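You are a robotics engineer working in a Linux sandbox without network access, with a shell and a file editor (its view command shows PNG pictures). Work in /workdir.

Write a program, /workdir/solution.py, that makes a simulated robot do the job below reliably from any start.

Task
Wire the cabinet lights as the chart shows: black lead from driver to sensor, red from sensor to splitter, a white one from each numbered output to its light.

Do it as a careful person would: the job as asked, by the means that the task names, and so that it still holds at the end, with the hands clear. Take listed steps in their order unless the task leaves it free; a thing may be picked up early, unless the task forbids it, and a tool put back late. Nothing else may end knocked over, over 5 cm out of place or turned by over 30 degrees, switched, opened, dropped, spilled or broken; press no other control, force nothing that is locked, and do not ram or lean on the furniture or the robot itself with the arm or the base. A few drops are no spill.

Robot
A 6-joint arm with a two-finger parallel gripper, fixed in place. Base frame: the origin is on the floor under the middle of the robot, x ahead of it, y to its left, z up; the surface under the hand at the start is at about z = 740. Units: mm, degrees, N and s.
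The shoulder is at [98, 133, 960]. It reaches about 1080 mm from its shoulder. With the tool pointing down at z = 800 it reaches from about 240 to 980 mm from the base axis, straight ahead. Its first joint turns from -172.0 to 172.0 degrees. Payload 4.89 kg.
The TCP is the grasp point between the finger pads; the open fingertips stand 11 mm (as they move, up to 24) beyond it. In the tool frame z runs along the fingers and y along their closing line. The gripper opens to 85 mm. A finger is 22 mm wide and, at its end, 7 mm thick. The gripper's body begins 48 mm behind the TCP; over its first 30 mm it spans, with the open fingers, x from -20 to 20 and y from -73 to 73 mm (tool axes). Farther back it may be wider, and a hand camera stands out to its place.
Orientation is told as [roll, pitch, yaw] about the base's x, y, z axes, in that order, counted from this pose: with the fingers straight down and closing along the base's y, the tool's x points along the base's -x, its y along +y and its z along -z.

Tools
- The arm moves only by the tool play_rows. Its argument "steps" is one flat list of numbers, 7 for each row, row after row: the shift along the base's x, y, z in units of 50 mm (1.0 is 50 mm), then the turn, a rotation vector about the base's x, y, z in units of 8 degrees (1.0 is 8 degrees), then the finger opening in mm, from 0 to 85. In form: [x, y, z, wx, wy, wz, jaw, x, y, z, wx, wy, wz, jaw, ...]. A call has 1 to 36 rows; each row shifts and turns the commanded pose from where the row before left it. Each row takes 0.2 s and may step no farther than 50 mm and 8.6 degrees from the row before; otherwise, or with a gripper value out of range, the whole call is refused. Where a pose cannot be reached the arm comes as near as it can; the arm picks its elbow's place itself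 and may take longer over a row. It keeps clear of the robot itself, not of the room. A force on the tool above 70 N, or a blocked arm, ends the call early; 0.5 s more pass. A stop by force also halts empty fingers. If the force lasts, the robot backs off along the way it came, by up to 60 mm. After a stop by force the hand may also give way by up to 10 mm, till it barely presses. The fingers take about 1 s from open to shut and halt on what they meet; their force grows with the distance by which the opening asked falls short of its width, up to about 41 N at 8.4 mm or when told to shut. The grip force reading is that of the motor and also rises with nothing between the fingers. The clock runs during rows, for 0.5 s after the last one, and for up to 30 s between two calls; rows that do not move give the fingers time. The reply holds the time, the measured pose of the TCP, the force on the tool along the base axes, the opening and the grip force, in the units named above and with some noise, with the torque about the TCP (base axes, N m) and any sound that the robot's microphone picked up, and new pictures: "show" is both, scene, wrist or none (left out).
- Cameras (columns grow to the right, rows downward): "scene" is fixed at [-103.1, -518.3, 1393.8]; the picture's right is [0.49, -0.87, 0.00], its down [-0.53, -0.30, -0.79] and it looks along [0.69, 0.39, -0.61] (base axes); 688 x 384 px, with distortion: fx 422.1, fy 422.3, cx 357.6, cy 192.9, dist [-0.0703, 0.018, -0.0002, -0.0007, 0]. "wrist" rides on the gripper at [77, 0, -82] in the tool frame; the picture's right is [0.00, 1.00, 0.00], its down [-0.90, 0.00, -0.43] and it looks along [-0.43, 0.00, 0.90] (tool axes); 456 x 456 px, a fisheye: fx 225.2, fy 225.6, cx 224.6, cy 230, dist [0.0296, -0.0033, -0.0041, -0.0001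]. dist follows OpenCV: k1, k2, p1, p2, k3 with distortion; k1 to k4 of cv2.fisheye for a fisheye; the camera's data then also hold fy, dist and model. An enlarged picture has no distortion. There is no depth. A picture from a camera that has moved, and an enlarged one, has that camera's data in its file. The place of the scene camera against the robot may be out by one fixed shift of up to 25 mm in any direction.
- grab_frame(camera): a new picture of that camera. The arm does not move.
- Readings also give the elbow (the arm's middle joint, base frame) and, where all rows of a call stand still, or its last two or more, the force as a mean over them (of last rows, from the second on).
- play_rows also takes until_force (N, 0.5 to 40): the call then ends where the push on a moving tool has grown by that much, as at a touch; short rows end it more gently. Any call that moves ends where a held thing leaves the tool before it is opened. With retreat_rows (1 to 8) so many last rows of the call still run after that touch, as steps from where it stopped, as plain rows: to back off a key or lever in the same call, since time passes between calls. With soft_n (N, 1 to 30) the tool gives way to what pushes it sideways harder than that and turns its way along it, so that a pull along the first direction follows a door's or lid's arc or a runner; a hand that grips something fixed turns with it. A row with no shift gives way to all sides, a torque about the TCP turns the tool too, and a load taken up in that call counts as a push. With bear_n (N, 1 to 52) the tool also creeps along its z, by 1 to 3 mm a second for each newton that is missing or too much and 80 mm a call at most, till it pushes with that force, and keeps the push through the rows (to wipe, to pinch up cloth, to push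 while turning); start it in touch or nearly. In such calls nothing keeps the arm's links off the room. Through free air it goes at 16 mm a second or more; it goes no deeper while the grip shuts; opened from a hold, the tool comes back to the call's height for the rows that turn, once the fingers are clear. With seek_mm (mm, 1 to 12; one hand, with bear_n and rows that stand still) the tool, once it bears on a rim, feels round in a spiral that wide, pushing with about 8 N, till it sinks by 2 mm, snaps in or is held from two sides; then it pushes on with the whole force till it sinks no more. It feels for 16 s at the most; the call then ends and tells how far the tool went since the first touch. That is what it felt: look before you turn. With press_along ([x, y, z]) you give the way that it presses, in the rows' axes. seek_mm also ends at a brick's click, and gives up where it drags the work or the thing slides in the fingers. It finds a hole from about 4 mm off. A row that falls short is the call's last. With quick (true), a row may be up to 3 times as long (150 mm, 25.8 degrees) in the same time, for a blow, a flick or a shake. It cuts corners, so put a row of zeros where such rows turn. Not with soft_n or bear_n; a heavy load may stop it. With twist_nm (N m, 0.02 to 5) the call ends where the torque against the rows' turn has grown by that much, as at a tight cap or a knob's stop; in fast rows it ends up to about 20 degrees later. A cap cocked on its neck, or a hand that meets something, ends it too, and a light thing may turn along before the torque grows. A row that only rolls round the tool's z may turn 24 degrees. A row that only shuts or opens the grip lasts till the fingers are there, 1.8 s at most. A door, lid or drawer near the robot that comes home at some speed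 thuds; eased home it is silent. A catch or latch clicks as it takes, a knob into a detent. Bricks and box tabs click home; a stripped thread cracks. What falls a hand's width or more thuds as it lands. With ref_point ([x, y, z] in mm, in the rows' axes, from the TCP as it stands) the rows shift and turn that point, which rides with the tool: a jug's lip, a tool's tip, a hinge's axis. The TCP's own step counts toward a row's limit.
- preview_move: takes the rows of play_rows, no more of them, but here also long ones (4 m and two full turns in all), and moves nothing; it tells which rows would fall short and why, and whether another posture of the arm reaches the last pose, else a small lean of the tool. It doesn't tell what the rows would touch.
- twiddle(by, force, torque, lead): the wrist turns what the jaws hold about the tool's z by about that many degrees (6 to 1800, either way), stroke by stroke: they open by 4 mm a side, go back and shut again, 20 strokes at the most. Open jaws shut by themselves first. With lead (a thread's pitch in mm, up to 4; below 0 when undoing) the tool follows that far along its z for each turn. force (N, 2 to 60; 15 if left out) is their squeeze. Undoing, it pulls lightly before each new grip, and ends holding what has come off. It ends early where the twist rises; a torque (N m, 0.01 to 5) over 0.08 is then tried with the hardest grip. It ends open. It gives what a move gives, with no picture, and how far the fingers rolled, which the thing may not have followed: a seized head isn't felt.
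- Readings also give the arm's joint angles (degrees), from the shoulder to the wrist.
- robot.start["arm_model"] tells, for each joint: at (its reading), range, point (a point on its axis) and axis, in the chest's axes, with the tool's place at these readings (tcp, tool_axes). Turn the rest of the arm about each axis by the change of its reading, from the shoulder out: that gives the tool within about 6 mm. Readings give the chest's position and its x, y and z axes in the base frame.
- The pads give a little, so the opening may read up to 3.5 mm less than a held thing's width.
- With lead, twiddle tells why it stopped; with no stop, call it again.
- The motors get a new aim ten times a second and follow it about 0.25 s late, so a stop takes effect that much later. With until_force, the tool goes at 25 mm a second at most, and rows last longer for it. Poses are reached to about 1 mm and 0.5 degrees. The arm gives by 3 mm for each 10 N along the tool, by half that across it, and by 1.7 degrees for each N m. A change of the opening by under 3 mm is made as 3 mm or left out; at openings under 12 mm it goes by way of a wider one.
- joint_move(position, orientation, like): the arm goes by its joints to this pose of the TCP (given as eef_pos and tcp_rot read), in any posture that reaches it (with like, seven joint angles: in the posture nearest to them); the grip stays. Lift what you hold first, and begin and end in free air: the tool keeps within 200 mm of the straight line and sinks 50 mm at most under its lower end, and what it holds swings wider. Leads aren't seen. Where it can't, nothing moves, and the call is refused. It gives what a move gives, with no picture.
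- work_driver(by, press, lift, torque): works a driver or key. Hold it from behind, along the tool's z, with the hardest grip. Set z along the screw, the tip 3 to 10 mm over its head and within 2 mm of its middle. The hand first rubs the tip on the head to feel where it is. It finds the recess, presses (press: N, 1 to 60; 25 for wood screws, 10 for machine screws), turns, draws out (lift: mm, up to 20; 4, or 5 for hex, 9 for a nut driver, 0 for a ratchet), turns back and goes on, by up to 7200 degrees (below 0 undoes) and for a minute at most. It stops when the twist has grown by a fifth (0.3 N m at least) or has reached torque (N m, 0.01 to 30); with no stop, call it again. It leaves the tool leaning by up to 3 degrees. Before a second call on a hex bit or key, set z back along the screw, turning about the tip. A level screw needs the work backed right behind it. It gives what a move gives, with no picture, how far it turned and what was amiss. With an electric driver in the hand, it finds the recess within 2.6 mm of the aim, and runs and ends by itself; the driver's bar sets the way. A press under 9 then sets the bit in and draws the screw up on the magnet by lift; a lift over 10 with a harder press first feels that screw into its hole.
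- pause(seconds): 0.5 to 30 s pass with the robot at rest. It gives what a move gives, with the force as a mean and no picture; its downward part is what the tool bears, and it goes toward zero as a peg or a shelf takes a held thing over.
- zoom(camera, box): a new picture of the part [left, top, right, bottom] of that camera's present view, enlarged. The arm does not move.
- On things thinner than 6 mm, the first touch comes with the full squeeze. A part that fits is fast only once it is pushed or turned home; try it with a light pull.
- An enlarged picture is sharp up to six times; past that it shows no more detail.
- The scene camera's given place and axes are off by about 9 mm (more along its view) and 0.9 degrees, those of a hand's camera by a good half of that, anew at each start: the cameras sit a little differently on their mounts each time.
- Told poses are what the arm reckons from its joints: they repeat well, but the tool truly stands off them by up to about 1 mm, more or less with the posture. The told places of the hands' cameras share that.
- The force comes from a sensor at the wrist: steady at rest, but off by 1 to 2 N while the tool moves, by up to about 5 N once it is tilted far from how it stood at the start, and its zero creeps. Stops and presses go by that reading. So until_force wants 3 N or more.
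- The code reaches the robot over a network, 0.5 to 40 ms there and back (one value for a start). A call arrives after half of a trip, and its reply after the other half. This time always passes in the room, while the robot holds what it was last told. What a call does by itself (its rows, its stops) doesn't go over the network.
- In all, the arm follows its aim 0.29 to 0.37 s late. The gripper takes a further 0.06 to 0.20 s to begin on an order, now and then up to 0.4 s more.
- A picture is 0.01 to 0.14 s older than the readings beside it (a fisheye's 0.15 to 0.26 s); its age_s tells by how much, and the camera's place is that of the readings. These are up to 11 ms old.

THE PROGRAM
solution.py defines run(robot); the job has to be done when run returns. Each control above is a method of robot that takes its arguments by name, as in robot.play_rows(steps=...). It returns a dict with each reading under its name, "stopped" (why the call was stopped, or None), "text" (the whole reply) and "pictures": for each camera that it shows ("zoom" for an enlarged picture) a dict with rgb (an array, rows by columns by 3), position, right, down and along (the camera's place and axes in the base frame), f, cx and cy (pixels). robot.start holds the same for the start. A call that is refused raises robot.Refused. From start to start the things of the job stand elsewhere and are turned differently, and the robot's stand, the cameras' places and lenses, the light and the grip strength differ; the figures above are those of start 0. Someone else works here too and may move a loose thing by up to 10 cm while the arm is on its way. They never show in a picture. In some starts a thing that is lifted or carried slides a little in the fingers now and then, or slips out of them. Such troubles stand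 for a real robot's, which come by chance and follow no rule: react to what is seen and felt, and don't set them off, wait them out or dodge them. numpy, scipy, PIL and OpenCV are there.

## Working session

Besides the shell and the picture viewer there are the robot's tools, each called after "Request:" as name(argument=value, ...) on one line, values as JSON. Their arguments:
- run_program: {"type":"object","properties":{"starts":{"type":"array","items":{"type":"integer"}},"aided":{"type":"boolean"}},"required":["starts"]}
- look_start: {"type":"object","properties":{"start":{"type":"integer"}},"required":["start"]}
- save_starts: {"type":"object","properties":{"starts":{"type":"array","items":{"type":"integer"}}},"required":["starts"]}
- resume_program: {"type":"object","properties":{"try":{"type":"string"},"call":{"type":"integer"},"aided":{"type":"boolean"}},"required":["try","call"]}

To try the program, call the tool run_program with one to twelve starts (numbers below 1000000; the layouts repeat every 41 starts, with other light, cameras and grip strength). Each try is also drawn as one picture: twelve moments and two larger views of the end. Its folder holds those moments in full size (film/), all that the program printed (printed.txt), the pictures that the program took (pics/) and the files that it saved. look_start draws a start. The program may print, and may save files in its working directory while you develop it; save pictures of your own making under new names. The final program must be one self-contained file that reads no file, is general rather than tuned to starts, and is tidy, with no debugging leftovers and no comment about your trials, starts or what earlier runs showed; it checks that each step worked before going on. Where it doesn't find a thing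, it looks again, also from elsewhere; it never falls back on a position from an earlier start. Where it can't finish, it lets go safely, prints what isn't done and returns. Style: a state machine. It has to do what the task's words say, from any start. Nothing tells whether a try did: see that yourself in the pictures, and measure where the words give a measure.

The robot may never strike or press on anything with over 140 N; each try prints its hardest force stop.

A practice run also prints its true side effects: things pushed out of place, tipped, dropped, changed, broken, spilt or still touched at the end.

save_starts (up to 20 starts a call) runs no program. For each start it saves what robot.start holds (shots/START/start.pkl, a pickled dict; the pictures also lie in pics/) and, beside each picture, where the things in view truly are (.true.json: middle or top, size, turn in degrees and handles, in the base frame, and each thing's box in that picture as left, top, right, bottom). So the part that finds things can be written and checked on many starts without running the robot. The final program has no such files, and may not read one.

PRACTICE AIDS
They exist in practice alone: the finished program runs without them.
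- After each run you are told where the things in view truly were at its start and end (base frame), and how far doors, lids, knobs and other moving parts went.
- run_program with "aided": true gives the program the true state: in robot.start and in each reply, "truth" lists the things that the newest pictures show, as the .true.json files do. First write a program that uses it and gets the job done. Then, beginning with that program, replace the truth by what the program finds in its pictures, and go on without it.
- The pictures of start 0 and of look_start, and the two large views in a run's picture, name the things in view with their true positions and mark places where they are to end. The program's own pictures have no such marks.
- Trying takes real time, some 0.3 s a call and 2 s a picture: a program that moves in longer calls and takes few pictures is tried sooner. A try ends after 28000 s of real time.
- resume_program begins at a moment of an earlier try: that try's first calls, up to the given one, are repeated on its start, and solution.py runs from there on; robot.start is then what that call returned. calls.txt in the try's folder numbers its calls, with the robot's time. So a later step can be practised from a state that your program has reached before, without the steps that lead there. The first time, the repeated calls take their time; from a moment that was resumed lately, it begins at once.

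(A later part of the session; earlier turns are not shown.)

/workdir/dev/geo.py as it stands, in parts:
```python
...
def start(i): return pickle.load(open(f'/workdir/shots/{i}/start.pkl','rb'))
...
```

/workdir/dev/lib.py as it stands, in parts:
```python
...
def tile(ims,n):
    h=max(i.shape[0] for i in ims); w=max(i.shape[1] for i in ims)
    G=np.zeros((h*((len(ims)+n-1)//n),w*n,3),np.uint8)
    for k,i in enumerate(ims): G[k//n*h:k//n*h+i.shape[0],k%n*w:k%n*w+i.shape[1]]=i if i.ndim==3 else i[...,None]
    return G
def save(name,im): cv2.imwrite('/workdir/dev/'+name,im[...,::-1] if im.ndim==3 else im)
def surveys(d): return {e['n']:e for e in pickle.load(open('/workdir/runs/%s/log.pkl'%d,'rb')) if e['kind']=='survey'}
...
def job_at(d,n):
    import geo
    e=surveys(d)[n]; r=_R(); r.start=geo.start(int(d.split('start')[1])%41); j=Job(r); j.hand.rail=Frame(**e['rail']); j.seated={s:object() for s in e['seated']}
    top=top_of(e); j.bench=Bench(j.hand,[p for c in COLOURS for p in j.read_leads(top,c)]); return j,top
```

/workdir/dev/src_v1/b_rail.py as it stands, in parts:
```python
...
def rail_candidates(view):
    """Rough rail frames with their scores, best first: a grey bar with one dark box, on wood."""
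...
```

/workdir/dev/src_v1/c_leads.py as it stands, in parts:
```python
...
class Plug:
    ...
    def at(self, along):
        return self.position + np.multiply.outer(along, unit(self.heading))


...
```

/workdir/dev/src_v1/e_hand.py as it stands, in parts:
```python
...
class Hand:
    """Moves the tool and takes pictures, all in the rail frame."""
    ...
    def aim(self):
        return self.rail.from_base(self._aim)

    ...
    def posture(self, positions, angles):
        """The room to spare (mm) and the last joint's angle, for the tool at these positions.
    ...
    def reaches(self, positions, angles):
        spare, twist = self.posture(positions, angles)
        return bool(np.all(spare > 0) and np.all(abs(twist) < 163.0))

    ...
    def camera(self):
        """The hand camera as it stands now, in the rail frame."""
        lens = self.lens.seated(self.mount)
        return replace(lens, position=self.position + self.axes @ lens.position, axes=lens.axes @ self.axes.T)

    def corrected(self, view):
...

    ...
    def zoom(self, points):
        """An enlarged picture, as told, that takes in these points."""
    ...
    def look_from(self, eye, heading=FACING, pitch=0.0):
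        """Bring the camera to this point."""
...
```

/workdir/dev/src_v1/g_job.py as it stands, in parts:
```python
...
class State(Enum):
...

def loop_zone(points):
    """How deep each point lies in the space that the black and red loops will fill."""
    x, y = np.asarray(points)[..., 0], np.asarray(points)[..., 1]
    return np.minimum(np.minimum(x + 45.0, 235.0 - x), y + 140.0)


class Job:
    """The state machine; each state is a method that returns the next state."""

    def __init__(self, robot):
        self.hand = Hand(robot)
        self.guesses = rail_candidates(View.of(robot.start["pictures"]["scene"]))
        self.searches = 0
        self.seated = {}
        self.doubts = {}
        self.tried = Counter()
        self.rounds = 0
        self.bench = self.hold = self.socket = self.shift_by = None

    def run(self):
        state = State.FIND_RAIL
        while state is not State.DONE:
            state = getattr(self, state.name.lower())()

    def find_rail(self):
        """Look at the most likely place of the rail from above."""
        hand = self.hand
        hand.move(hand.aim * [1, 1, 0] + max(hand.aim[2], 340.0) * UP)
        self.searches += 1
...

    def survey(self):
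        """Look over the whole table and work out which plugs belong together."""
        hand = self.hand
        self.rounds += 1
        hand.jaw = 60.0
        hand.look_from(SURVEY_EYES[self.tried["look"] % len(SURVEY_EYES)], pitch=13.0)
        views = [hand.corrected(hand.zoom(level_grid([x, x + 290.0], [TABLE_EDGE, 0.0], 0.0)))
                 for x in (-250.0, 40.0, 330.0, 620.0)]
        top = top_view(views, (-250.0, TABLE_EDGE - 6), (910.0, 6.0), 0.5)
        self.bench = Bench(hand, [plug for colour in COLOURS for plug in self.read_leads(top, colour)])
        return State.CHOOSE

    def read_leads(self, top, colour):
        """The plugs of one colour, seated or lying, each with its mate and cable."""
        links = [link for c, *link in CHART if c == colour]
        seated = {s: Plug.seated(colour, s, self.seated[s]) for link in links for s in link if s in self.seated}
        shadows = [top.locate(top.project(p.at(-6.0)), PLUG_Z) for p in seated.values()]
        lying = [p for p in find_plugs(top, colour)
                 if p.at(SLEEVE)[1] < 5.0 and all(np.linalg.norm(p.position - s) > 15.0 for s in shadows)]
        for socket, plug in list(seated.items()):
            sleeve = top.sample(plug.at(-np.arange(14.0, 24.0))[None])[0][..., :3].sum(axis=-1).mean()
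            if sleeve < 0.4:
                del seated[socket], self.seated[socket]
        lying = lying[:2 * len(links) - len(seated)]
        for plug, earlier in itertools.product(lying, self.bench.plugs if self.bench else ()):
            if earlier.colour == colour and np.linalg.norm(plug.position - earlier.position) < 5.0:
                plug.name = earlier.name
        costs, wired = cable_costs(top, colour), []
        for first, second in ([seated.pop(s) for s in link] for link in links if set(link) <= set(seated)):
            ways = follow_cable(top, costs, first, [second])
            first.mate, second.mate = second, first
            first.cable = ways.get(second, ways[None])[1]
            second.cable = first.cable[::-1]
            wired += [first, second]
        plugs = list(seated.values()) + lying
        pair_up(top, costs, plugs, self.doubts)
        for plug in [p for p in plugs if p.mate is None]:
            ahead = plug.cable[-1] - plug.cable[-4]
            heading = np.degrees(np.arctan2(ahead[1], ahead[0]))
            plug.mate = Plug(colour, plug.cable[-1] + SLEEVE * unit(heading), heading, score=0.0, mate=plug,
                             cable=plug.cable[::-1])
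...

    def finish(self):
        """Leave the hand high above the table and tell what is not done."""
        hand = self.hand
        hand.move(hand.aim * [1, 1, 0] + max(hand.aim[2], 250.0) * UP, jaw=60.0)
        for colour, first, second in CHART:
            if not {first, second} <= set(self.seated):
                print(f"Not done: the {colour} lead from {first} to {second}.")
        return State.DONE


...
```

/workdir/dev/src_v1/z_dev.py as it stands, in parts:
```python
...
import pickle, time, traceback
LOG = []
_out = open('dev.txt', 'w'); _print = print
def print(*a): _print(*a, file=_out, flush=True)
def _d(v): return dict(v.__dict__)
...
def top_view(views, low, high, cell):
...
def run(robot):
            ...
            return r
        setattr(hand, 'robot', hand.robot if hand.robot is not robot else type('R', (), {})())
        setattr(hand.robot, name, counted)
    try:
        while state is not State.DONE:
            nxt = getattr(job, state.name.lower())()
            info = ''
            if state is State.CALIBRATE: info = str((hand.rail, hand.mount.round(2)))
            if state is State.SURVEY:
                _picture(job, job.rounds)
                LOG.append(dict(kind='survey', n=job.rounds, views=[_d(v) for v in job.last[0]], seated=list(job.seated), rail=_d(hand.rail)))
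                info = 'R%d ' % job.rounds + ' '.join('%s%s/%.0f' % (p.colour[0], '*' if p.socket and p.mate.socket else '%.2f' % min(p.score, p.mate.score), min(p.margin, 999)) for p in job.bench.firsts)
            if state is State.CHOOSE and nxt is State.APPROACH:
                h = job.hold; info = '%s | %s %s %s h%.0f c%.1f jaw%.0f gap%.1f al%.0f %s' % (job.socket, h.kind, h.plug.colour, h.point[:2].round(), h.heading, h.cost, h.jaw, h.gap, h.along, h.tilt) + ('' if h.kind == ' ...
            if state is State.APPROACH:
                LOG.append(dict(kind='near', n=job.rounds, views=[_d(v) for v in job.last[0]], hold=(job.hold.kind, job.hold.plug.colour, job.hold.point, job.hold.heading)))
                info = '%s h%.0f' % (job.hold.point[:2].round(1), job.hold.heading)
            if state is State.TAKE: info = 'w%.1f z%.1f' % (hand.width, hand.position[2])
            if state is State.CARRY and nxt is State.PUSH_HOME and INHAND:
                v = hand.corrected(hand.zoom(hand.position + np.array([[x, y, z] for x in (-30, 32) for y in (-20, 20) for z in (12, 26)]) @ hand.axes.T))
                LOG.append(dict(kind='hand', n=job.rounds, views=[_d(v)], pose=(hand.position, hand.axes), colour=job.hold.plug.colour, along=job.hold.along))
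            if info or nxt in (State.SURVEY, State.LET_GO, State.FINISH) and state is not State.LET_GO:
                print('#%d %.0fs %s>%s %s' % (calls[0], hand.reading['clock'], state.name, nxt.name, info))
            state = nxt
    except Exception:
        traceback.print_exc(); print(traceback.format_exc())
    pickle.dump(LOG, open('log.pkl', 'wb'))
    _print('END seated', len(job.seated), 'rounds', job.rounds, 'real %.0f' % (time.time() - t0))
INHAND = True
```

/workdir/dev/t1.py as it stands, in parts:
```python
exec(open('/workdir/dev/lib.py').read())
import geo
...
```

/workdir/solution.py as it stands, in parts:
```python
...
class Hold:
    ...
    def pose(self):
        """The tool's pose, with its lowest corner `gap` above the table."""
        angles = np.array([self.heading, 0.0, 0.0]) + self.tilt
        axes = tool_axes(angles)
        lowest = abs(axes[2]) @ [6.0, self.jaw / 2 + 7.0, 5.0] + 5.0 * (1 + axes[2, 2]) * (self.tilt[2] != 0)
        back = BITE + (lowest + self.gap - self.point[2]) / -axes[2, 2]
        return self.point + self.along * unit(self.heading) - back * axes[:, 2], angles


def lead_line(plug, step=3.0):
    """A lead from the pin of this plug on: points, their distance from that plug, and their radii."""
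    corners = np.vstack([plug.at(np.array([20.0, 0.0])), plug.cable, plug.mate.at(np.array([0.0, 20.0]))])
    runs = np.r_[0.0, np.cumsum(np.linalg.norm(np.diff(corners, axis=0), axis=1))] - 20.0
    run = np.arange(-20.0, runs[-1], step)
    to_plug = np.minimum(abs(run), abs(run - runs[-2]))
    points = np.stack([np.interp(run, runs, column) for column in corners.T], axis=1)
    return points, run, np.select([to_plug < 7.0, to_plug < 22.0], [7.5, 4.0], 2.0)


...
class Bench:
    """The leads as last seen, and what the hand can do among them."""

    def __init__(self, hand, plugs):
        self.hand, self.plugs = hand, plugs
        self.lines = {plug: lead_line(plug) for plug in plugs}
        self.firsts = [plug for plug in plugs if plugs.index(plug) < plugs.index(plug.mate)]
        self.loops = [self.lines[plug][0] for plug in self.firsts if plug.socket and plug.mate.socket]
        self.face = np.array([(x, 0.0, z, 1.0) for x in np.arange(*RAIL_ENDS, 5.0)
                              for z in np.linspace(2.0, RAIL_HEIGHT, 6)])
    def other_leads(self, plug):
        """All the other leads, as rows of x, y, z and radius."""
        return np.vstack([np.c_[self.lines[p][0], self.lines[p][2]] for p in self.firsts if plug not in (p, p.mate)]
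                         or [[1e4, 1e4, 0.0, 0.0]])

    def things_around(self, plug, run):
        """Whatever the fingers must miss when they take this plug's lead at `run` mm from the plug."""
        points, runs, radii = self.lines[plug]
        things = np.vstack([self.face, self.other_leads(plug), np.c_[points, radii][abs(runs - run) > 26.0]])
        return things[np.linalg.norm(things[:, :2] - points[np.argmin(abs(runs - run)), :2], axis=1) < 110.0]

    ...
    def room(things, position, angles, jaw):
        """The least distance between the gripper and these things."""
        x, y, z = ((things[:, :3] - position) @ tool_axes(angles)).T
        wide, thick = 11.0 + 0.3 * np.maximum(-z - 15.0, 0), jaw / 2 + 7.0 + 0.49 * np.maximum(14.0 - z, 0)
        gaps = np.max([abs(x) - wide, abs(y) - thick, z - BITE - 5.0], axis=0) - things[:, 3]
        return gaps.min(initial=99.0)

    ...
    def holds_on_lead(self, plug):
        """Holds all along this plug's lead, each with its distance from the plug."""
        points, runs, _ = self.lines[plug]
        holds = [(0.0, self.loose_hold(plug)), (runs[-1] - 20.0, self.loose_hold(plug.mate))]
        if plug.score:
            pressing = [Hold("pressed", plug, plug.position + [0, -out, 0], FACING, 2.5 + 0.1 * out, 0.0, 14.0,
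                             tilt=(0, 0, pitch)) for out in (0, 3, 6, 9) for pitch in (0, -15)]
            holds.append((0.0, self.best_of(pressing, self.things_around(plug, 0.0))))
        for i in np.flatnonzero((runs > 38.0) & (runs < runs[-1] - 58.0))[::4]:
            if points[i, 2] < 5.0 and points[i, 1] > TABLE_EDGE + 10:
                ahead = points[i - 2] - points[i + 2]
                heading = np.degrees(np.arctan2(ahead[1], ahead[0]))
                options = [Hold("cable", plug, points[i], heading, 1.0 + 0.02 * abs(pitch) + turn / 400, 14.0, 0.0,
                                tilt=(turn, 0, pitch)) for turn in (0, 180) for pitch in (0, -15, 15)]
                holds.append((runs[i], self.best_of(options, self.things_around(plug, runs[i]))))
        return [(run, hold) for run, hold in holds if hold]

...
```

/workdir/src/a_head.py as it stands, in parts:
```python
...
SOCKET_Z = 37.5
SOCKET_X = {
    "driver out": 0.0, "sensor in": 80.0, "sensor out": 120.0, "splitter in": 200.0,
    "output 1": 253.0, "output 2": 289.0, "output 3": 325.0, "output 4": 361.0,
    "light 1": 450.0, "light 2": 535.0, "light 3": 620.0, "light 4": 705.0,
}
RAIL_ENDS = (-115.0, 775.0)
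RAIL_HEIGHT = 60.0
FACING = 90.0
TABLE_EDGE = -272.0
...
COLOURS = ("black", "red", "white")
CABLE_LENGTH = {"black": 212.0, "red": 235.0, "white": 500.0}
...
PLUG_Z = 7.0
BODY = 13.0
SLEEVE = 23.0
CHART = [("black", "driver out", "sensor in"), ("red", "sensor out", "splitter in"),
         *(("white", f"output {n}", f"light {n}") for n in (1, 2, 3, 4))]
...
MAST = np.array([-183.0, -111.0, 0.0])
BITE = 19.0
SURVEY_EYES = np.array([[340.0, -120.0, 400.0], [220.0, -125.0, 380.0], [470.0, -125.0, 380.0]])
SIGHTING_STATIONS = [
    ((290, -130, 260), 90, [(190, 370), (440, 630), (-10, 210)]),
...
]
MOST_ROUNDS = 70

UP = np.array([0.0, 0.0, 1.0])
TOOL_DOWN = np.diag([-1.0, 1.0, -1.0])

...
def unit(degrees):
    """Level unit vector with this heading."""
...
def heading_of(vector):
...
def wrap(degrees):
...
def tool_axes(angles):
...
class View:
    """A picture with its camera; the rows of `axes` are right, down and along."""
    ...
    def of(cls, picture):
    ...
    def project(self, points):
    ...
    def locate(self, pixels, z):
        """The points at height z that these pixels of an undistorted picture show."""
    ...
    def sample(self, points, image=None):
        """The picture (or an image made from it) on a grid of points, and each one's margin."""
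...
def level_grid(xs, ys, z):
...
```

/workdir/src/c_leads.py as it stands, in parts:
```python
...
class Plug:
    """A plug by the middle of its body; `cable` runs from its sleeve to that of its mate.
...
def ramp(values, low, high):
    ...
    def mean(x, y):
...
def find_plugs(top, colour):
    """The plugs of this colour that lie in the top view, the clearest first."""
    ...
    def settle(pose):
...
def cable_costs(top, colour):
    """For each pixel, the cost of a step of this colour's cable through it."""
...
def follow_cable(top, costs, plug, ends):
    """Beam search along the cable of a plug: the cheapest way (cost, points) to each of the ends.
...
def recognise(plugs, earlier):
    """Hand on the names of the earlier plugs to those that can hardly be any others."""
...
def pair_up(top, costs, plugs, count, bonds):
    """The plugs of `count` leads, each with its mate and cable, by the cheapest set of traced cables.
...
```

```bash
cd /workdir; cat > src/f_plan.py <<'E'
# ---------------------------------------------------------------- choosing holds and moves

@dataclass
class Hold:
    """A way to hold a lead by a plug or by its cable; `tilt` is the tool's turn, roll and pitch on it."""
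    plug: Plug
    point: np.ndarray
    heading: float
    cost: float
    jaw: float
    gap: float
    along: float = 0.0
    tilt: tuple = (0.0, 0.0, 0.0)
    on_cable: bool = False

    def pose(self):
        """The tool's pose, with its lowest corner `gap` above the table."""
        angles = np.array([self.heading, 0.0, 0.0]) + self.tilt
        axes = tool_axes(angles)
        lowest = abs(axes[2]) @ [6.0, self.jaw / 2 + 7.0, 5.0] + 5.0 * (1 + axes[2, 2]) * (self.tilt[2] != 0)
        back = BITE + (lowest + self.gap - self.point[2]) / -axes[2, 2]
        return self.point + self.along * unit(self.heading) - back * axes[:, 2], angles


def lead_line(plug, step=3.0):
    """A lead from the pin of this plug on: points, their distance from that plug, and their radii."""
    corners = np.vstack([plug.at(np.array([20.0, 0.0])), plug.cable, plug.mate.at(np.array([0.0, 20.0]))])
    runs = np.r_[0.0, np.cumsum(np.linalg.norm(np.diff(corners, axis=0), axis=1))] - 20.0
    run = np.arange(-20.0, runs[-1], step)
    to_plug = np.minimum(abs(run), abs(run - runs[-2]))
    points = np.stack([np.interp(run, runs, column) for column in corners.T], axis=1)
    return points, run, np.select([to_plug < 7.0, to_plug < 22.0], [7.5, 4.0], 2.0)


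def towed(lines, index, goals):
    """Where lines of points come to lie when point `index` of each is drawn to its goal."""
    moved = np.array(np.broadcast_to(lines, (len(goals), *lines.shape[-2:])))
    links = np.linalg.norm(np.diff(moved, axis=1), axis=2, keepdims=True)
    shifts = goals - moved[:, index]
    count = int(np.linalg.norm(shifts, axis=1).max() / 20.0) + 1
    for _ in range(count):
        moved[:, index] += shifts / count
        for side, stop in ((-1, -1), (1, moved.shape[1])):
            for i in range(index + side, stop, side):
                gap = moved[:, i] - moved[:, i - side]
                length = np.linalg.norm(gap, axis=1, keepdims=True) + 1e-9
                moved[:, i] -= gap * np.maximum(1 - links[:, min(i, i - side)] / length, 0)
    return moved


def shortening(line, index, other, goals):
    """By how much the stretch of a line between two of its points has to buckle."""
    return np.maximum(np.linalg.norm(line[index] - line[other]) - np.linalg.norm(goals - line[other], axis=1), 0)


class Bench:
    """The leads as last seen, and what the hand can do among them."""

    def __init__(self, hand, plugs, attempts):
        self.hand, self.plugs, self.attempts = hand, plugs, np.reshape(attempts, (-1, 3))
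        self.lines = {plug: lead_line(plug) for plug in plugs}
        self.firsts = [plug for plug in plugs if plugs.index(plug) < plugs.index(plug.mate)]
        self.loops = np.vstack([self.lines[p][0] for p in self.firsts
                                if p.socket and p.mate.socket and p.colour != "white"] or [FAR_AWAY[:3]])
        self.face = np.array([(x, 0.0, z, 1.0) for x in np.arange(*RAIL_ENDS, 5.0)
                              for z in np.linspace(2.0, RAIL_HEIGHT, 6)])

    def other_leads(self, plug):
        """All the other leads, as rows of x, y, z and radius."""
        return np.vstack([np.c_[self.lines[p][0], self.lines[p][2]] for p in self.firsts if plug not in (p, p.mate)]
                         + [FAR_AWAY])

    def things_around(self, plug, run):
        """Whatever the fingers must miss when they take this plug's lead at `run` mm from the plug."""
        points, runs, radii = self.lines[plug]
        things = np.vstack([self.face, self.other_leads(plug), np.c_[points, radii][abs(runs - run) > 26.0]])
        return things[np.linalg.norm(things[:, :2] - points[np.argmin(abs(runs - run)), :2], axis=1) < 110.0]

    def buried(self, plug, lines=None):
        """How deep a white lead runs under the wired black and red loops (negative if it is clear)."""
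        lines = self.lines[plug][0] if lines is None else lines
        low, high = self.loops.min(axis=0), self.loops.max(axis=0)
        x, y = lines[..., 0], lines[..., 1]
        return np.min([x - low[0], high[0] - x, y - low[1]], axis=0).max(axis=-1) - 999.0 * (plug.colour != "white")

    # ---- holds

    @staticmethod
    def room(things, position, angles, jaw):
        """The least distance between the gripper and these things."""
        x, y, z = ((things[:, :3] - position) @ tool_axes(angles)).T
        wide, thick = 11.0 + 0.3 * np.maximum(-z - 15.0, 0), jaw / 2 + 7.0 + 0.49 * np.maximum(14.0 - z, 0)
        gaps = np.max([abs(x) - wide, abs(y) - thick, z - BITE - 5.0], axis=0) - things[:, 3]
        return gaps.min(initial=99.0)

    def best_of(self, holds, things):
        """The cheapest of these holds that is within reach and has room; places already tried cost more."""
        best = None
        for hold in sorted(holds, key=lambda h: h.cost):
            if best and best.cost <= hold.cost:
                break
            position, angles = hold.pose()
            room = self.room(things, position, angles, hold.jaw)
            if room > 0.8 and self.hand.reaches(position, angles):
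                apart = np.linalg.norm(self.attempts - position, axis=1)
                hold.cost += (0.25 * max(0.0, (1.5 if hold.gap > 4 else 4.0) - room)
                              + 0.8 * np.sum(apart < 5.0) + 1.2 * np.sum(apart < 25.0))
                best = hold if not best or hold.cost < best.cost else best
        return best

    def plug_hold(self, plug, seating):
        """A hold on a lying plug; for `seating`, one that leaves its front free for the socket."""
        if plug.socket or not plug.score:
            return None
        alongs, turns, pitches = (((-2.5, -5, -8), (0,), (0, -12, -22)) if seating
                                  else ((0, -6, 6, -12, 12), (0, 180), (0, -15, 15, -25, 25)))
        holds = [Hold(plug, plug.position, plug.heading,
                      0.04 * abs(along) + 0.06 * abs(roll) + 0.03 * abs(pitch) + 0.15 * gap + 0.04 * (26 - jaw)
                      + turn / 400, jaw, gap, along, (turn, roll, pitch))
                 for jaw, along, turn, pitch in itertools.product((26.0, 20.0), alongs, turns, pitches)
                 for roll, gap in ((0, 2.0), (0, 5.5), (-10, 1.5), (10, 1.5), (-18, 1.0), (18, 1.0))]
        things = self.things_around(plug, 0.0)
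        hold = self.best_of(holds, things)
        if hold:
            body = plug.at(np.arange(-20.0, 21.0, 4.0))
            hold.cost += 1.2 * (cKDTree(self.other_leads(plug)[:, :2]).query(body[:, :2])[0].min() < 5.0)
        return hold

    def holds_on_lead(self, plug):
        """Holds all along this plug's lead, each with its distance from the plug."""
        points, runs, _ = self.lines[plug]
        holds = [(0.0, self.plug_hold(plug, False)), (runs[-1] - 20.0, self.plug_hold(plug.mate, False))]
        for i in np.flatnonzero((runs > 38.0) & (runs < runs[-1] - 58.0))[::5]:
            if points[i, 2] < 5.0 and points[i, 1] > TABLE_EDGE + 10:
                options = [Hold(plug, points[i], heading_of(points[i - 2] - points[i + 2]),
                                1.0 + 0.02 * abs(pitch) + turn / 400, 14.0, 0.0, 0.0, (turn, 0, pitch), True)
                           for turn in (0, 180) for pitch in (0, -15, 15)]
                holds.append((runs[i], self.best_of(options, self.things_around(plug, runs[i]))))
        return [(run, hold) for run, hold in holds if hold]

    def seat_angles(self, hold, socket):
        """The tool's angles with the held plug in this socket; it leans over if it has to."""
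        position, angles = hold.pose()
        offset = (position - hold.point) @ tool_axes(angles)
        for roll in (0, 10, -10, 18, -18, 25, -25, 32, -32):
            angles = np.array([FACING, roll, hold.tilt[2]])
            home = [SOCKET_X[socket], -BODY, SOCKET_Z] + tool_axes(angles) @ offset
            if self.hand.reaches(home + np.array([[0, 8, 0], [0, -50, 0], [0, -50, 20]]), angles):
                return angles
        return None

    # ---- moves

    def trouble(self, plug, lines, weights):
        """How hard the lying plugs will be to take, once this plug's lead lies along each of the lines."""
        others = self.other_leads(plug)
        cables, tall = cKDTree(others[:, :2]), cKDTree(others[others[:, 2] + others[:, 3] > 9.0, :2])
        total = 0.1 * np.maximum(TABLE_EDGE + 30.0 - lines[..., 1].min(axis=1), 0)
        for lying in [p for p in self.plugs if not p.socket]:
            if lying in (plug, plug.mate):
                body = lines[:, 1:4] if lying is plug else lines[:, -4:-1]
                to_cable, to_tall = (tree.query(body[..., :2])[0].min(axis=1) for tree in (cables, tall))
                spare = self.hand.posture(body[:, 1] * [1, 1, 0] + 26.0 * UP, (FACING, 0, 0))[0]
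                cost = 4.0 * ramp(body[:, 1, 1], -55.0, -15.0) + 0.04 * np.maximum(-20.0 - spare, 0)
                total += 0.1 * np.maximum(TABLE_EDGE + 45.0 - body[:, 1, 1], 0)
            else:
                gaps = np.linalg.norm(lines[:, :, None, :2] - lying.at(np.array([-8.0, 8.0]))[:, :2], axis=3)
                to_cable, to_tall, cost = gaps.min(axis=(1, 2)), gaps[:, [2, -3]].min(axis=(1, 2)), 0.0
            cost += 3.0 * ramp(-to_cable, -26.0, -6.0) + 3.0 * ramp(-to_tall, -42.0, -18.0)
            total += weights.get(lying, 0.3) * cost
        depth = self.buried(plug, lines)
        return total + max(weights.get(plug, 0.0), weights.get(plug.mate, 0.0)) * (
            5.0 * ramp(depth, -30.0, 10.0) + 0.03 * np.maximum(depth, 0))

    def shifts_of(self, plug, target):
        """Moves of this plug's lead that may free the target, each as (cost, hold, shift, line)."""
        others = self.other_leads(plug)
        cables = cKDTree(others[:, :2])
        snags = cKDTree(np.vstack([others[others[:, 2] > 12.0, :2], self.loops[:, :2]]))
        line, runs, _ = lead_line(plug, 10.0)
        line, last = line * [1, 1, 0], len(line) - 1
        shifts = np.array([far * unit(heading) for far in (35, 60, 90, 130, 180) for heading in range(0, 360, 20)])
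        weights = {target: 1.0}
        before = self.trouble(plug, line[None], weights)
        for run, hold in self.holds_on_lead(plug):
            index = int(np.argmin(abs(runs - run)))
            goals = line[index] + shifts
            stiff = np.exp(-((runs - runs[index]) / 70.0) ** 2)[:, None]
            lines = stiff * (line + shifts[:, None]) + (1 - stiff) * towed(line, index, goals)
            travel = np.linalg.norm(lines - line, axis=2)
            path = line[index, :2] + np.linspace(0.1, 1.0, 19)[:, None] * shifts[:, None, :2]
            cost = (hold.cost + self.trouble(plug, lines, weights) - before + 0.005 * np.linalg.norm(shifts, axis=1)
                    + 0.8 * (cables.query(path)[0].min(axis=1) < 6.0))
            if target is plug:
                cost += 0.002 * run + 3.0 * ramp(-travel[:, 2], -25.0, 0.0)
            for end, tip in ((plug, 2), (plug.mate, last - 2)):
                stretch = 10.0 * abs(tip - index)
                if end.socket or stretch > 130.0:
                    buckle = shortening(line, index, index + np.clip(tip - index, -20, 20), goals)
                    cost += 0.015 * buckle + 25.0 * (buckle / stretch) ** 2
                if end.socket:
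                    cost[travel[:, tip] > 3.0] = np.inf
            cost[(goals[:, 1] > -45.0) | (goals[:, 1] < TABLE_EDGE + 25.0)] = np.inf
            clearance = np.minimum(22.0, snags.query(line[index, :2])[0] - 1.0)
            cost[snags.query(path)[0].min(axis=1) < clearance] = np.inf
            position, angles = hold.pose()
            for i in np.argsort(cost)[:6]:
                if np.isfinite(cost[i]) and self.hand.reaches(position + shifts[i], angles):
                    yield cost[i], hold, shifts[i], (plug, lines[i])
                    break

    def shift_for(self, target):
        """The best move of the target's lead, or of one that lies close to it, to free that plug."""
        close = [p for p in self.firsts if target not in (p, p.mate)
                 and np.linalg.norm(self.lines[p][0][:, :2] - target.position[:2], axis=1).min() < 20.0]
        moves = [move for plug in [target] + close for move in self.shifts_of(plug, target)]
        return min(moves, key=lambda move: move[0], default=None)

    def tow_for(self, hold, socket):
        """The turning point on the way of a lead's first plug to its socket, as (cost, point, line).

        Drawing the plug out to that point keeps the cable in tension, pulls the other plug from
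        under the wired loops, and leaves the slack in a bight in front of the socket.
        """
        plug, x = hold.plug, SOCKET_X[socket]
        line = lead_line(plug, 10.0)[0] * [1, 1, 0]
        side = np.sign(x - plug.mate.position[0])
        position, angles = hold.pose()
        angles = angles * [1, 0, 1]
        offset = tool_axes(angles) @ ((position - hold.point) @ tool_axes(hold.pose()[1]))
        points = np.array([(x + side * beyond, y, z) for beyond in (-80, -40, 0, 40, 80, 120, 160)
                           for y in (-80, -120, -160, -200) for z in (60, 130, 200) if beyond < -y])
        out = towed(line, 2, points)
        lines = towed(out, 2, np.tile([x, -50.0, SOCKET_Z], (len(points), 1)))
        cost = (self.trouble(plug, lines, {plug: 0.0, plug.mate: 1.0}) + 0.006 * points[:, 2]
                + 0.003 * np.hypot(points[:, 0] - x, points[:, 1])
                + 0.015 * shortening(line, 2, min(27, len(line) - 3), points)
                + 9.0 * (self.hand.posture(points + offset, angles)[0] < 10.0))
        best = cost.argmin()
        return cost[best] - self.trouble(plug, line[None], {plug: 0.0, plug.mate: 0.0})[0], points[best], lines[best]

    def swing_for(self, plug, socket):
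        """The turning points on the way of a lead's second plug: round the wired loops, without tugging."""
        x = SOCKET_X[socket]
        between = self.loops[(self.loops[:, 0] > plug.position[0] - 10.0) & (self.loops[:, 0] < x - 30.0), 1]
        out = between.min(initial=-35.0 if plug.colour != "white" else -85.0) - 30.0
        way = np.array([[plug.position[0], min(plug.position[1], out), 0.0], [x, out, 0.0]])
        anchor = plug.mate.at(-SLEEVE - 15.0) * [1, 1, 0]
        limit = max(np.linalg.norm(plug.position - anchor) - 10.0, 0.8 * CABLE_LENGTH[plug.colour])
        way = anchor + (way - anchor) * np.minimum(1, limit / np.linalg.norm(way - anchor, axis=1))[:, None]
        return way + CARRY_Z * UP


E
python - <<'E'
p='/workdir/src/a_head.py'; s=open(p).read()
s=s.replace('BITE = 19.0\n','BITE = 19.0\nCARRY_Z = 58.0\n').replace('MOST_ROUNDS = 70','MOST_ROUNDS = 60').replace('TOOL_DOWN = np','FAR_AWAY = np.array([-1e4, 1e4, 99.0, 0.0])\nTOOL_DOWN = np')
open(p,'w').write(s)
p='/workdir/src/g_job.py'; s=open(p).read()
head=s[:s.index('def loop_zone')]
mid=s[s.index('    def run(self):'):s.index('    def survey(self):')]
fin=s[s.index('    def finish(self):'):]
new=head+'''class Job:
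    """The state machine; each state is a method that returns the next state."""

    def __init__(self, robot):
        self.hand = Hand(robot)
        self.guesses = rail_candidates(View.of(robot.start["pictures"]["scene"]))
        self.searches = self.rounds = 0
        self.seated = {}            # socket: name of the plug in it
        self.bonds = {}             # how sure it is that two named plugs share a cable
        self.close_looks = []       # (plug as surveyed, plug as seen from close by or None)
        self.attempts = []          # tool positions of the holds tried since a plug last went in
        self.tried = Counter()      # other set-backs since then
        self.bench = self.hold = self.socket = self.way = self.grip = self.outcome = None

'''+mid+'''    def survey(self):
        """Look over the whole table and work out which plugs belong together."""
        hand = self.hand
        self.rounds += 1
        if self.rounds > MOST_ROUNDS:
            return State.FINISH
        hand.jaw = 60.0
        eye = SURVEY_EYES[self.tried["look"] % len(SURVEY_EYES)]
        if not hand.look_from(eye, pitch=13.0) and np.linalg.norm(hand.camera().position - eye) > 60.0:
            self.rise()
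            return State.SURVEY
        views = [hand.corrected(hand.zoom(level_grid([x, x + 290.0], [TABLE_EDGE, 0.0], 0.0)))
                 for x in (-250.0, 40.0, 330.0, 620.0)]
        top = top_view(views, (-250.0, TABLE_EDGE - 6), (910.0, 6.0), 0.5)
        self.bench = Bench(hand, [plug for colour in COLOURS for plug in self.read_leads(top, colour)], self.attempts)
        return State.CHOOSE

    def lying_plugs(self, top, colour, seated):
        """What may be lying plugs of this colour, put right by the looks from close by."""
        shadows = [top.locate(top.project(plug.at(-6.0)), PLUG_Z) for plug in seated]
        lying = [plug for plug in find_plugs(top, colour)
                 if plug.at(SLEEVE)[1] < 5.0 and all(np.linalg.norm(plug.position - s) > 15.0 for s in shadows)]
        for plug, (surveyed, seen) in itertools.product(lying, self.close_looks):
            if surveyed.colour == colour and np.linalg.norm(plug.position - surveyed.position) < 10.0:
                plug.reverse = None
                if seen:
                    plug.position, plug.heading = seen.position, seen.heading
                else:
                    plug.score *= 0.5
        return sorted(lying, key=lambda plug: -plug.score)

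    def read_leads(self, top, colour):
        """The plugs of one colour, seated or lying, each with its mate and cable."""
        links = [link for c, *link in CHART if c == colour]
        seated = {s: Plug.seated(colour, s, self.seated[s]) for link in links for s in link if s in self.seated}
        for socket, plug in list(seated.items()):
            if top.sample(plug.at(-np.arange(14.0, 24.0))[None])[0][..., :3].sum(axis=-1).mean() < 0.4:
                del seated[socket], self.seated[socket]
        lying = self.lying_plugs(top, colour, seated.values())[:2 * len(links) - len(seated) + 2]
        recognise(lying, [plug for plug in (self.bench.plugs if self.bench else ())
                          if plug.colour == colour and plug.name not in self.seated.values()])
        costs, wired = cable_costs(top, colour), []
        for first, second in ([seated.pop(s) for s in link] for link in links if set(link) <= set(seated)):
            ways = follow_cable(top, costs, first, [second])
            first.mate, second.mate = second, first
            first.cable = ways.get(second, ways[None])[1]
            second.cable = first.cable[::-1]
            wired += [first, second]
        return wired + pair_up(top, costs, list(seated.values()) + lying, len(links) - len(wired) // 2, self.bonds)

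    def open_jobs(self):
        """The (plug, socket) pairs that may be done next; the plug is None where it is not in sight.

        The white leads go into the lights first; those under the black and red loops get the far
        lights, which draws them out. The outputs follow from the far one back.
        """
        lying = [plug for plug in self.bench.plugs if not plug.socket]

        def free_ends(colour, side):
            return [p for p in lying if p.colour == colour and not p.mate.socket
                    and side * (p.position[0] - p.mate.position[0]) >= 0]

        def other_end(partner, socket):
            return [(next((p for p in lying if p.mate.socket == partner), None), socket)]

        for colour, left, right in CHART[:2]:
            if left in self.seated or right in self.seated:
                if not {left, right} <= set(self.seated):
                    return other_end(left, right) if left in self.seated else other_end(right, left)
            else:
                return [((free_ends(colour, -1) + [None])[0], left)]
        whites = [link for _, *link in reversed(CHART[2:]) if not set(link) <= set(self.seated)]
        lights = [light for output, light in whites if not {output, light} & set(self.seated)]
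        if lights:
            ends = sorted(free_ends("white", 1), key=lambda p: (self.bench.buried(p) < -10.0, -p.position[0]))
            return list(zip(ends + [None], lights))
        for output, light in whites:
            return other_end(light, output) if light in self.seated else other_end(output, light)
        return []

    def choose(self):
        """Decide on the next move: a plug into its socket, or first a lead into the clear."""
        bench, jobs, options = self.bench, self.open_jobs(), []
        if not jobs:
            return State.FINISH
        for rank, (plug, socket) in enumerate(jobs):
            if not plug or plug.mate.socket and (plug.margin < 10.0 and len(self.attempts) < 6
                                                 or bench.buried(plug) > 10.0 + 8.0 * len(self.attempts)):
                continue
            hold = bench.plug_hold(plug, seating=True)
            if hold and hold.cost < 3.6 and bench.seat_angles(hold, socket) is not None:
                cost, way, line = 0.0, None, None
                if plug.mate.socket:
                    way = bench.swing_for(plug, socket)
                else:
                    cost, point, line = bench.tow_for(hold, socket)
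                    way = [point]
                options.append((hold.cost + cost + 1.5 * rank, hold, socket, way, (plug, line)))
        if options:
            _, self.hold, self.socket, self.way, self.outcome = min(options, key=lambda option: option[0])
            return State.APPROACH
        targets = [plug for plug, _ in jobs if plug]
        unsure = not targets or not targets[0].score or targets[0].margin < 10.0
        moves = [] if unsure and self.tried["look"] < 2 else filter(None, map(bench.shift_for, targets))
        move = min(moves, key=lambda move: move[0], default=None)
        if move is None:
            self.tried["look"] += 1
            return State.SURVEY if self.tried["look"] < 8 else State.FINISH
        _, self.hold, self.way, self.outcome = move
        self.socket = None
        return State.APPROACH

    def approach(self):
        """Hover over the hold and see from close by where it is now."""
        hand, hold = self.hand, self.hold
        position, angles = hold.pose()
        self.attempts.append(position)
        hover = position - 80.0 * tool_axes(angles)[:, 2]
        hand.settle(hover, angles, jaw=hold.jaw)
        if np.linalg.norm(hand.position - hover) > 15.0:
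            return State.SURVEY
        low, high = hold.point[:2] - 42.0, hold.point[:2] + 42.0
        view = hand.corrected(hand.zoom(level_grid([low[0], high[0]], [low[1], high[1]], 0.0)))
        top = top_view([view], low, high, 0.5)
        if hold.on_cable:
            across = hold.point + np.arange(-5.0, 5.1, 0.5)[:, None] * unit(hold.heading + 90)
            cover = top.sample(across[None])[0][0, :, COLOURS.index(hold.plug.colour)]
            if cover.sum() < 3.0:
                return State.SURVEY
            hold.point = cover @ across / cover.sum()
            return State.TAKE
        seen = next((plug for plug in find_plugs(top, hold.plug.colour)
                     if plug.score > 0.6 and np.linalg.norm(plug.position - hold.point) < 12.0), None)
        if seen and seen.reverse and seen.reverse.score > seen.score - 0.05:
            seen = min(seen, seen.reverse, key=lambda plug: abs(wrap(plug.heading - hold.heading)))
        if not seen or abs(wrap(seen.heading - hold.heading)) > 25.0:
            self.close_looks.append((hold.plug, seen))
            return State.SURVEY
        hold.point, hold.heading = seen.position, seen.heading
        return State.TAKE

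    def take(self):
        """Lower the fingers by feel, close them and check by the width what they hold."""
        hand, hold = self.hand, self.hold
        position, angles = hold.pose()
        down = tool_axes(angles)[:, 2]
        self.grip = None
        hand.settle(position - 45.0 * down, angles, step=20.0)
        hand.move(position + 4.0 * hold.on_cable * down, angles, step=4.0, until_force=4.0)
        if (position - hand.position) @ down > 3.0:
            return State.LET_GO
        hand.move(jaw=0.0, rest=1)
        if not self.holding():
            return State.LET_GO
        self.grip = (hand.position - hold.point) @ hand.axes
        self.close_looks.clear()
        hold.plug.play = hold.plug.mate.play = 40.0
        return State.CARRY if self.socket else State.SHIFT

    def holding(self):
        low, high = (0.8, 5.5) if self.hold.on_cable else (11.5, 16.5)
        return low < self.hand.width < high

    def draw(self, point, angles=None):
        """Carry the held part of a lead to this point, unless it tugs; tell whether it got there."""
        hand = self.hand
        angles = hand.angles if angles is None else angles
        return hand.move(point + tool_axes(angles) @ self.grip, angles, step=15.0,
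                         until_force=min(8.0 + 4.0 * self.tried["tug"], 24.0)) and self.holding()

    def held_point(self):
        return self.hand.position - self.hand.axes @ self.grip

    def expect_outcome(self):
        """Tell the next look where the plugs of the moved lead should be found."""
        plug, line = self.outcome
        if line is not None:
            plug.position, plug.mate.position = (line[i] * [1, 1, 0] + PLUG_Z * UP for i in (2, -3))

    def shift(self):
        """Move the held part of a lead across the table."""
        lifted = self.hold.point + (10.0 if self.hold.on_cable else 22.0) * UP
        if self.draw(lifted + [0, -4, 0]) and self.draw(lifted + self.way):
            self.expect_outcome()
        return State.LET_GO

    def carry(self):
        """Bring the plug, turned the right way, to just in front of its socket."""
        hand, hold = self.hand, self.hold
        angles = self.bench.seat_angles(hold, self.socket)
        if angles is not None and self.draw(hold.point - 25.0 * hand.axes[:, 2] + [0, -3, 0]):
            self.draw(self.way[0], hand.angles * [1, 0, 1])
            for point in self.way[1:]:
                self.draw(point, angles)
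            mouth = np.array([SOCKET_X[self.socket], -BODY, SOCKET_Z])
            if self.holding() and self.draw(mouth + [0, -50, 20], angles) and self.draw(mouth + [0, -24, 2]):
                self.expect_outcome()
                return State.PUSH_HOME
        self.tried["tug"] += self.holding()
        return State.LET_GO

    def push_home(self):
        """Feel for the socket with the pin, then push harder step by step until the plug snaps home."""
        hand = self.hand
        home = [SOCKET_X[self.socket], -BODY, SOCKET_Z] + tool_axes(hand.angles) @ self.grip
        down = tool_axes(hand.angles * [1, 1, 0])[:, 2]
        hand.settle()
        hand.settle(home + [0, -15, 0], step=8.0)
        free, felt = hand.force, {}
        for offset in (0.0, -4.0, 4.0, -8.0, 8.0):
            hand.move(home + offset * down + [0, -15, 0], step=8.0)
            hand.move(home + offset * down + [0, -4, 0], step=4.0, rest=2)
            felt[offset] = (free - hand.force)[1]
            if felt[offset] < 9.0:
                break
            hand.move(home + offset * down + [0, -15, 0], step=8.0)
        else:
            offset = min(felt, key=lambda offset: felt[offset] + 0.5 * abs(offset))
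            hand.move(home + offset * down + [0, -15, 0], step=8.0)
        for beyond in np.arange(2.0, 24.0, 3.0):
            if "snap" in hand.heard or (free - hand.force)[1] > 50.0 or not self.holding():
                break
            hand.move(home + offset * down + [0, beyond, 0], step=4.0, rest=2)
        if "snap" not in hand.heard:
            hand.move(home + offset * down + [0, -65, 0], step=8.0)
            return State.LET_GO
        hand.move(hand.position - [0, 0.5, 0], step=4.0)
        self.seated[self.socket] = self.hold.plug.name
        self.attempts.clear()
        self.tried.clear()
        self.grip = None
        return State.LET_GO

    def let_go(self):
        """Lay down what is still in the air, open the fingers a little and draw them straight out."""
        hand, hold = self.hand, self.hold
        if self.grip is not None and self.holding():
            spot = self.held_point()
            spot[1:] = np.clip(spot[1], TABLE_EDGE + 25.0, -25.0), hold.point[2] + 1.0
            angles = np.array([hand.angles[0], *hold.tilt[1:]])
            hand.move(spot + tool_axes(angles) @ self.grip, angles, step=4.0, until_force=4.0)
            if not hold.on_cable:
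                hold.plug.position, hold.plug.play = spot, 8.0
        hand.move(jaw=max(hold.jaw - 2.0, hand.width + 7.0), rest=1)
        if self.socket in self.seated:
            hand.move(hand.aim - 30.0 * hand.axes[:, 2], step=15.0)
            hand.move(hand.aim * [1, 1, 0] + 140.0 * UP)
        else:
            hand.move(hand.aim - 30.0 * hand.axes[:, 2], step=15.0, until_force=5.0)
            self.rise()
        return State.SURVEY

    def rise(self):
        """Draw the open hand up by feel; where a lead hangs on a finger, give it slack and try again."""
        hand = self.hand
        for heading in (90, 180, 0, 270, 90, 0):
            if hand.move(hand.aim * [1, 1, 0] + max(hand.aim[2], 170.0) * UP, step=20.0, until_force=6.0):
                return
            hand.move(hand.aim + 25.0 * unit(heading) - 10.0 * UP, step=5.0, until_force=6.0)

'''+fin
open(p,'w').write(new)
p='/workdir/src/z_dev.py'; s=open(p).read()
a=s.index("            if state is State.CHOOSE and nxt is State.APPROACH:"); b=s.index("            if state is State.TAKE: info")
s=s[:a]+'''            if state is State.CHOOSE and nxt is State.APPROACH:
                h = job.hold; info = '%s | %s %s %s h%.0f c%.1f j%.0f g%.1f a%.0f %s' % (job.socket or 'SHIFT', 'cable' if h.on_cable else 'plug', h.plug.colour[0], h.point[:2].round(), h.heading, h.cost, h.jaw, h.gap, h.along, h.tilt if any(h.tilt) else '') + ' way %s' % ' '.join(str(w) for w in np.round(job.way).astype(int).tolist()) + (' exp %s' % job.outcome[1][[2, -3], :2].round().astype(int).tolist() if job.outcome[1] is not None else '')
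            if state is State.APPROACH:
                LOG.append(dict(kind='near', n=job.rounds, views=[_d(v) for v in job.last[0]], hold=('cable' if job.hold.on_cable else 'plug', job.hold.plug.colour, job.hold.point, job.hold.heading)))
                info = '%s h%.0f' % (job.hold.point[:2].round(1), job.hold.heading)
'''+s[b:]
s=s.replace("if state is State.SURVEY:\n","if state is State.SURVEY and nxt is State.CHOOSE:\n")
s=s.replace("seated=list(job.seated), rail=_d(hand.rail)))","seated=list(job.seated), rail=_d(hand.rail), plugs=[(p.colour, p.socket, p.position, p.heading, p.score, id(p.name), id(p.mate.name), p.margin) for p in job.bench.plugs])); KEEP.append(job.bench.plugs)")
s=s.replace("LOG = []\n","LOG = []; KEEP = []\n").replace("INHAND = True","INHAND = False")
s=s.replace("    pickle.dump(LOG, open('log.pkl', 'wb'))\n","    pickle.dump(LOG, open('log.pkl', 'wb'))\n    print('END seated', len(job.seated), 'rounds', job.rounds)\n")
open(p,'w').write(s)
p='/workdir/dev/lib.py'; s=open(p).read()
s=s.replace("for p in j.read_leads(top,c)]); return","for p in j.read_leads(top,c)],[]); return")
open(p,'w').write(s)
E
cat > dev/t2.py <<'E'
exec(open('/workdir/dev/lib.py').read())
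ims=[]
for a in sys.argv[1:]:
  d,ns=a.split(':')
  for n in map(int,ns.split(',')):
    t0=time.time(); j,top=job_at(d,n); t1=time.time(); st=j.choose(); t2=time.time()
    views=[View(**v) for v in surveys(d)[n]['views']]
    g=level_grid(np.arange(-170,850,1.15),np.arange(30,-290,-1.15),0.0); best=np.full(g.shape[:2],-1e9); out=np.zeros(g.shape,np.uint8)
    for t in views:
        im,m=t.sample(g); k=m>best; out[k]=im[k]; best[k]=m[k]
    px=lambda P:((np.asarray(P)[...,:2]-[-170,30])/[1.15,-1.15]).round().astype(np.int32)
    cols=[(0,200,255),(0,255,0),(255,0,255),(0,0,255),(255,255,0),(0,128,128)]
    for k,p in enumerate(j.bench.firsts): cv2.polylines(out,[px(j.bench.lines[p][0])],False,cols[k%6],1)
    s='%s R%d %s'%(d[4:],n,st.name)
    if st is State.APPROACH:
        h=j.hold; s+=' %s c%.1f g%.1f %s'%(j.socket,h.cost,h.gap,h.tilt if any(h.tilt) else '')
        way=np.vstack([h.point,j.way,[SOCKET_X[j.socket],-50,0]]) if j.socket else np.array([h.point,h.point+j.way])
        cv2.polylines(out,[px(way)],False,(255,0,0),2); cv2.circle(out,tuple(px(h.point).tolist()),6,(255,0,0),2)
        if j.socket: s+=' z%d'%j.way[0][2]
        if j.outcome[1] is not None: cv2.polylines(out,[px(j.outcome[1])],False,(0,0,0),1); cv2.circle(out,tuple(px(j.outcome[1][-3]).tolist()),5,(0,0,0),1)
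    cv2.putText(out,s,(5,270),0,0.55,(255,255,255),2); ims.append(out)
    print(s,'| %.1f %.1f'%(t1-t0,t2-t1),' '.join('%s%.2f/%.0f'%(p.colour[0],min(p.score,p.mate.score),min(p.margin,999)) for p in j.bench.firsts if not(p.socket and p.mate.socket)))
save('v.png',tile(ims,2))
E
cd dev; python t2.py 016_start14:1,4,9,11,15,23,34 016_start29:1,12,24 016_start37:8,12
```

```text
start14 R1 APPROACH driver out c1.0 g1.5 (0, -10, 0) z130 | 5.7 0.0 b0.83/121 r0.95/128 w0.87/125 w0.62/111 w0.82/121 w0.81/120
start14 R4 APPROACH sensor in c0.9 g5.5  z58 | 4.9 0.0 b0.87/123 r0.94/127 w0.79/120 w0.88/124 w0.82/121 w0.81/121
start14 R9 APPROACH light 2 c1.1 g2.0 (0, 0, -22) z60 | 5.3 0.1 w0.87/123 w0.81/120 w0.82/121 w0.81/121
start14 R11 APPROACH light 3 c1.1 g2.0 (0, 0, -22) z60 | 4.4 0.0 w0.79/6 w0.82/121 w0.82/121 w0.67/6
start14 R15 APPROACH light 4 c0.4 g2.0  z200 | 4.5 0.1 w0.93/126 w0.82/121 w0.82/121 w0.82/120
start14 R23 APPROACH output 4 c0.9 g5.5  z58 | 5.0 0.0 w0.96/128 w0.96/128 w0.96/12 w0.85/12
start14 R34 APPROACH None c0.5 g2.0  | 4.3 0.1 w0.94/126 w0.75/117
start29 R1 SURVEY | 5.7 0.1 b0.63/112 r0.95/127 w0.75/117 w0.78/118 w0.91/125 w0.87/119
start29 R12 APPROACH light 2 c0.4 g2.0  z60 | 5.6 0.1 w0.87/18 w0.91/91 w0.88/18 w0.88/21
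start29 R24 APPROACH None c1.1 g0.0  | 4.4 0.1 w0.86/123
start37 R8 APPROACH light 2 c1.0 g2.0 (0, 0, -12) z60 | 6.9 0.1 w0.70/33 w0.86/103 w0.89/111 w0.86/70
start37 R12 APPROACH light 3 c1.0 g2.0 (0, 0, -12) z60 | 6.6 0.1 w0.89/25 w0.69/44 w0.95/25 w0.59/91
```

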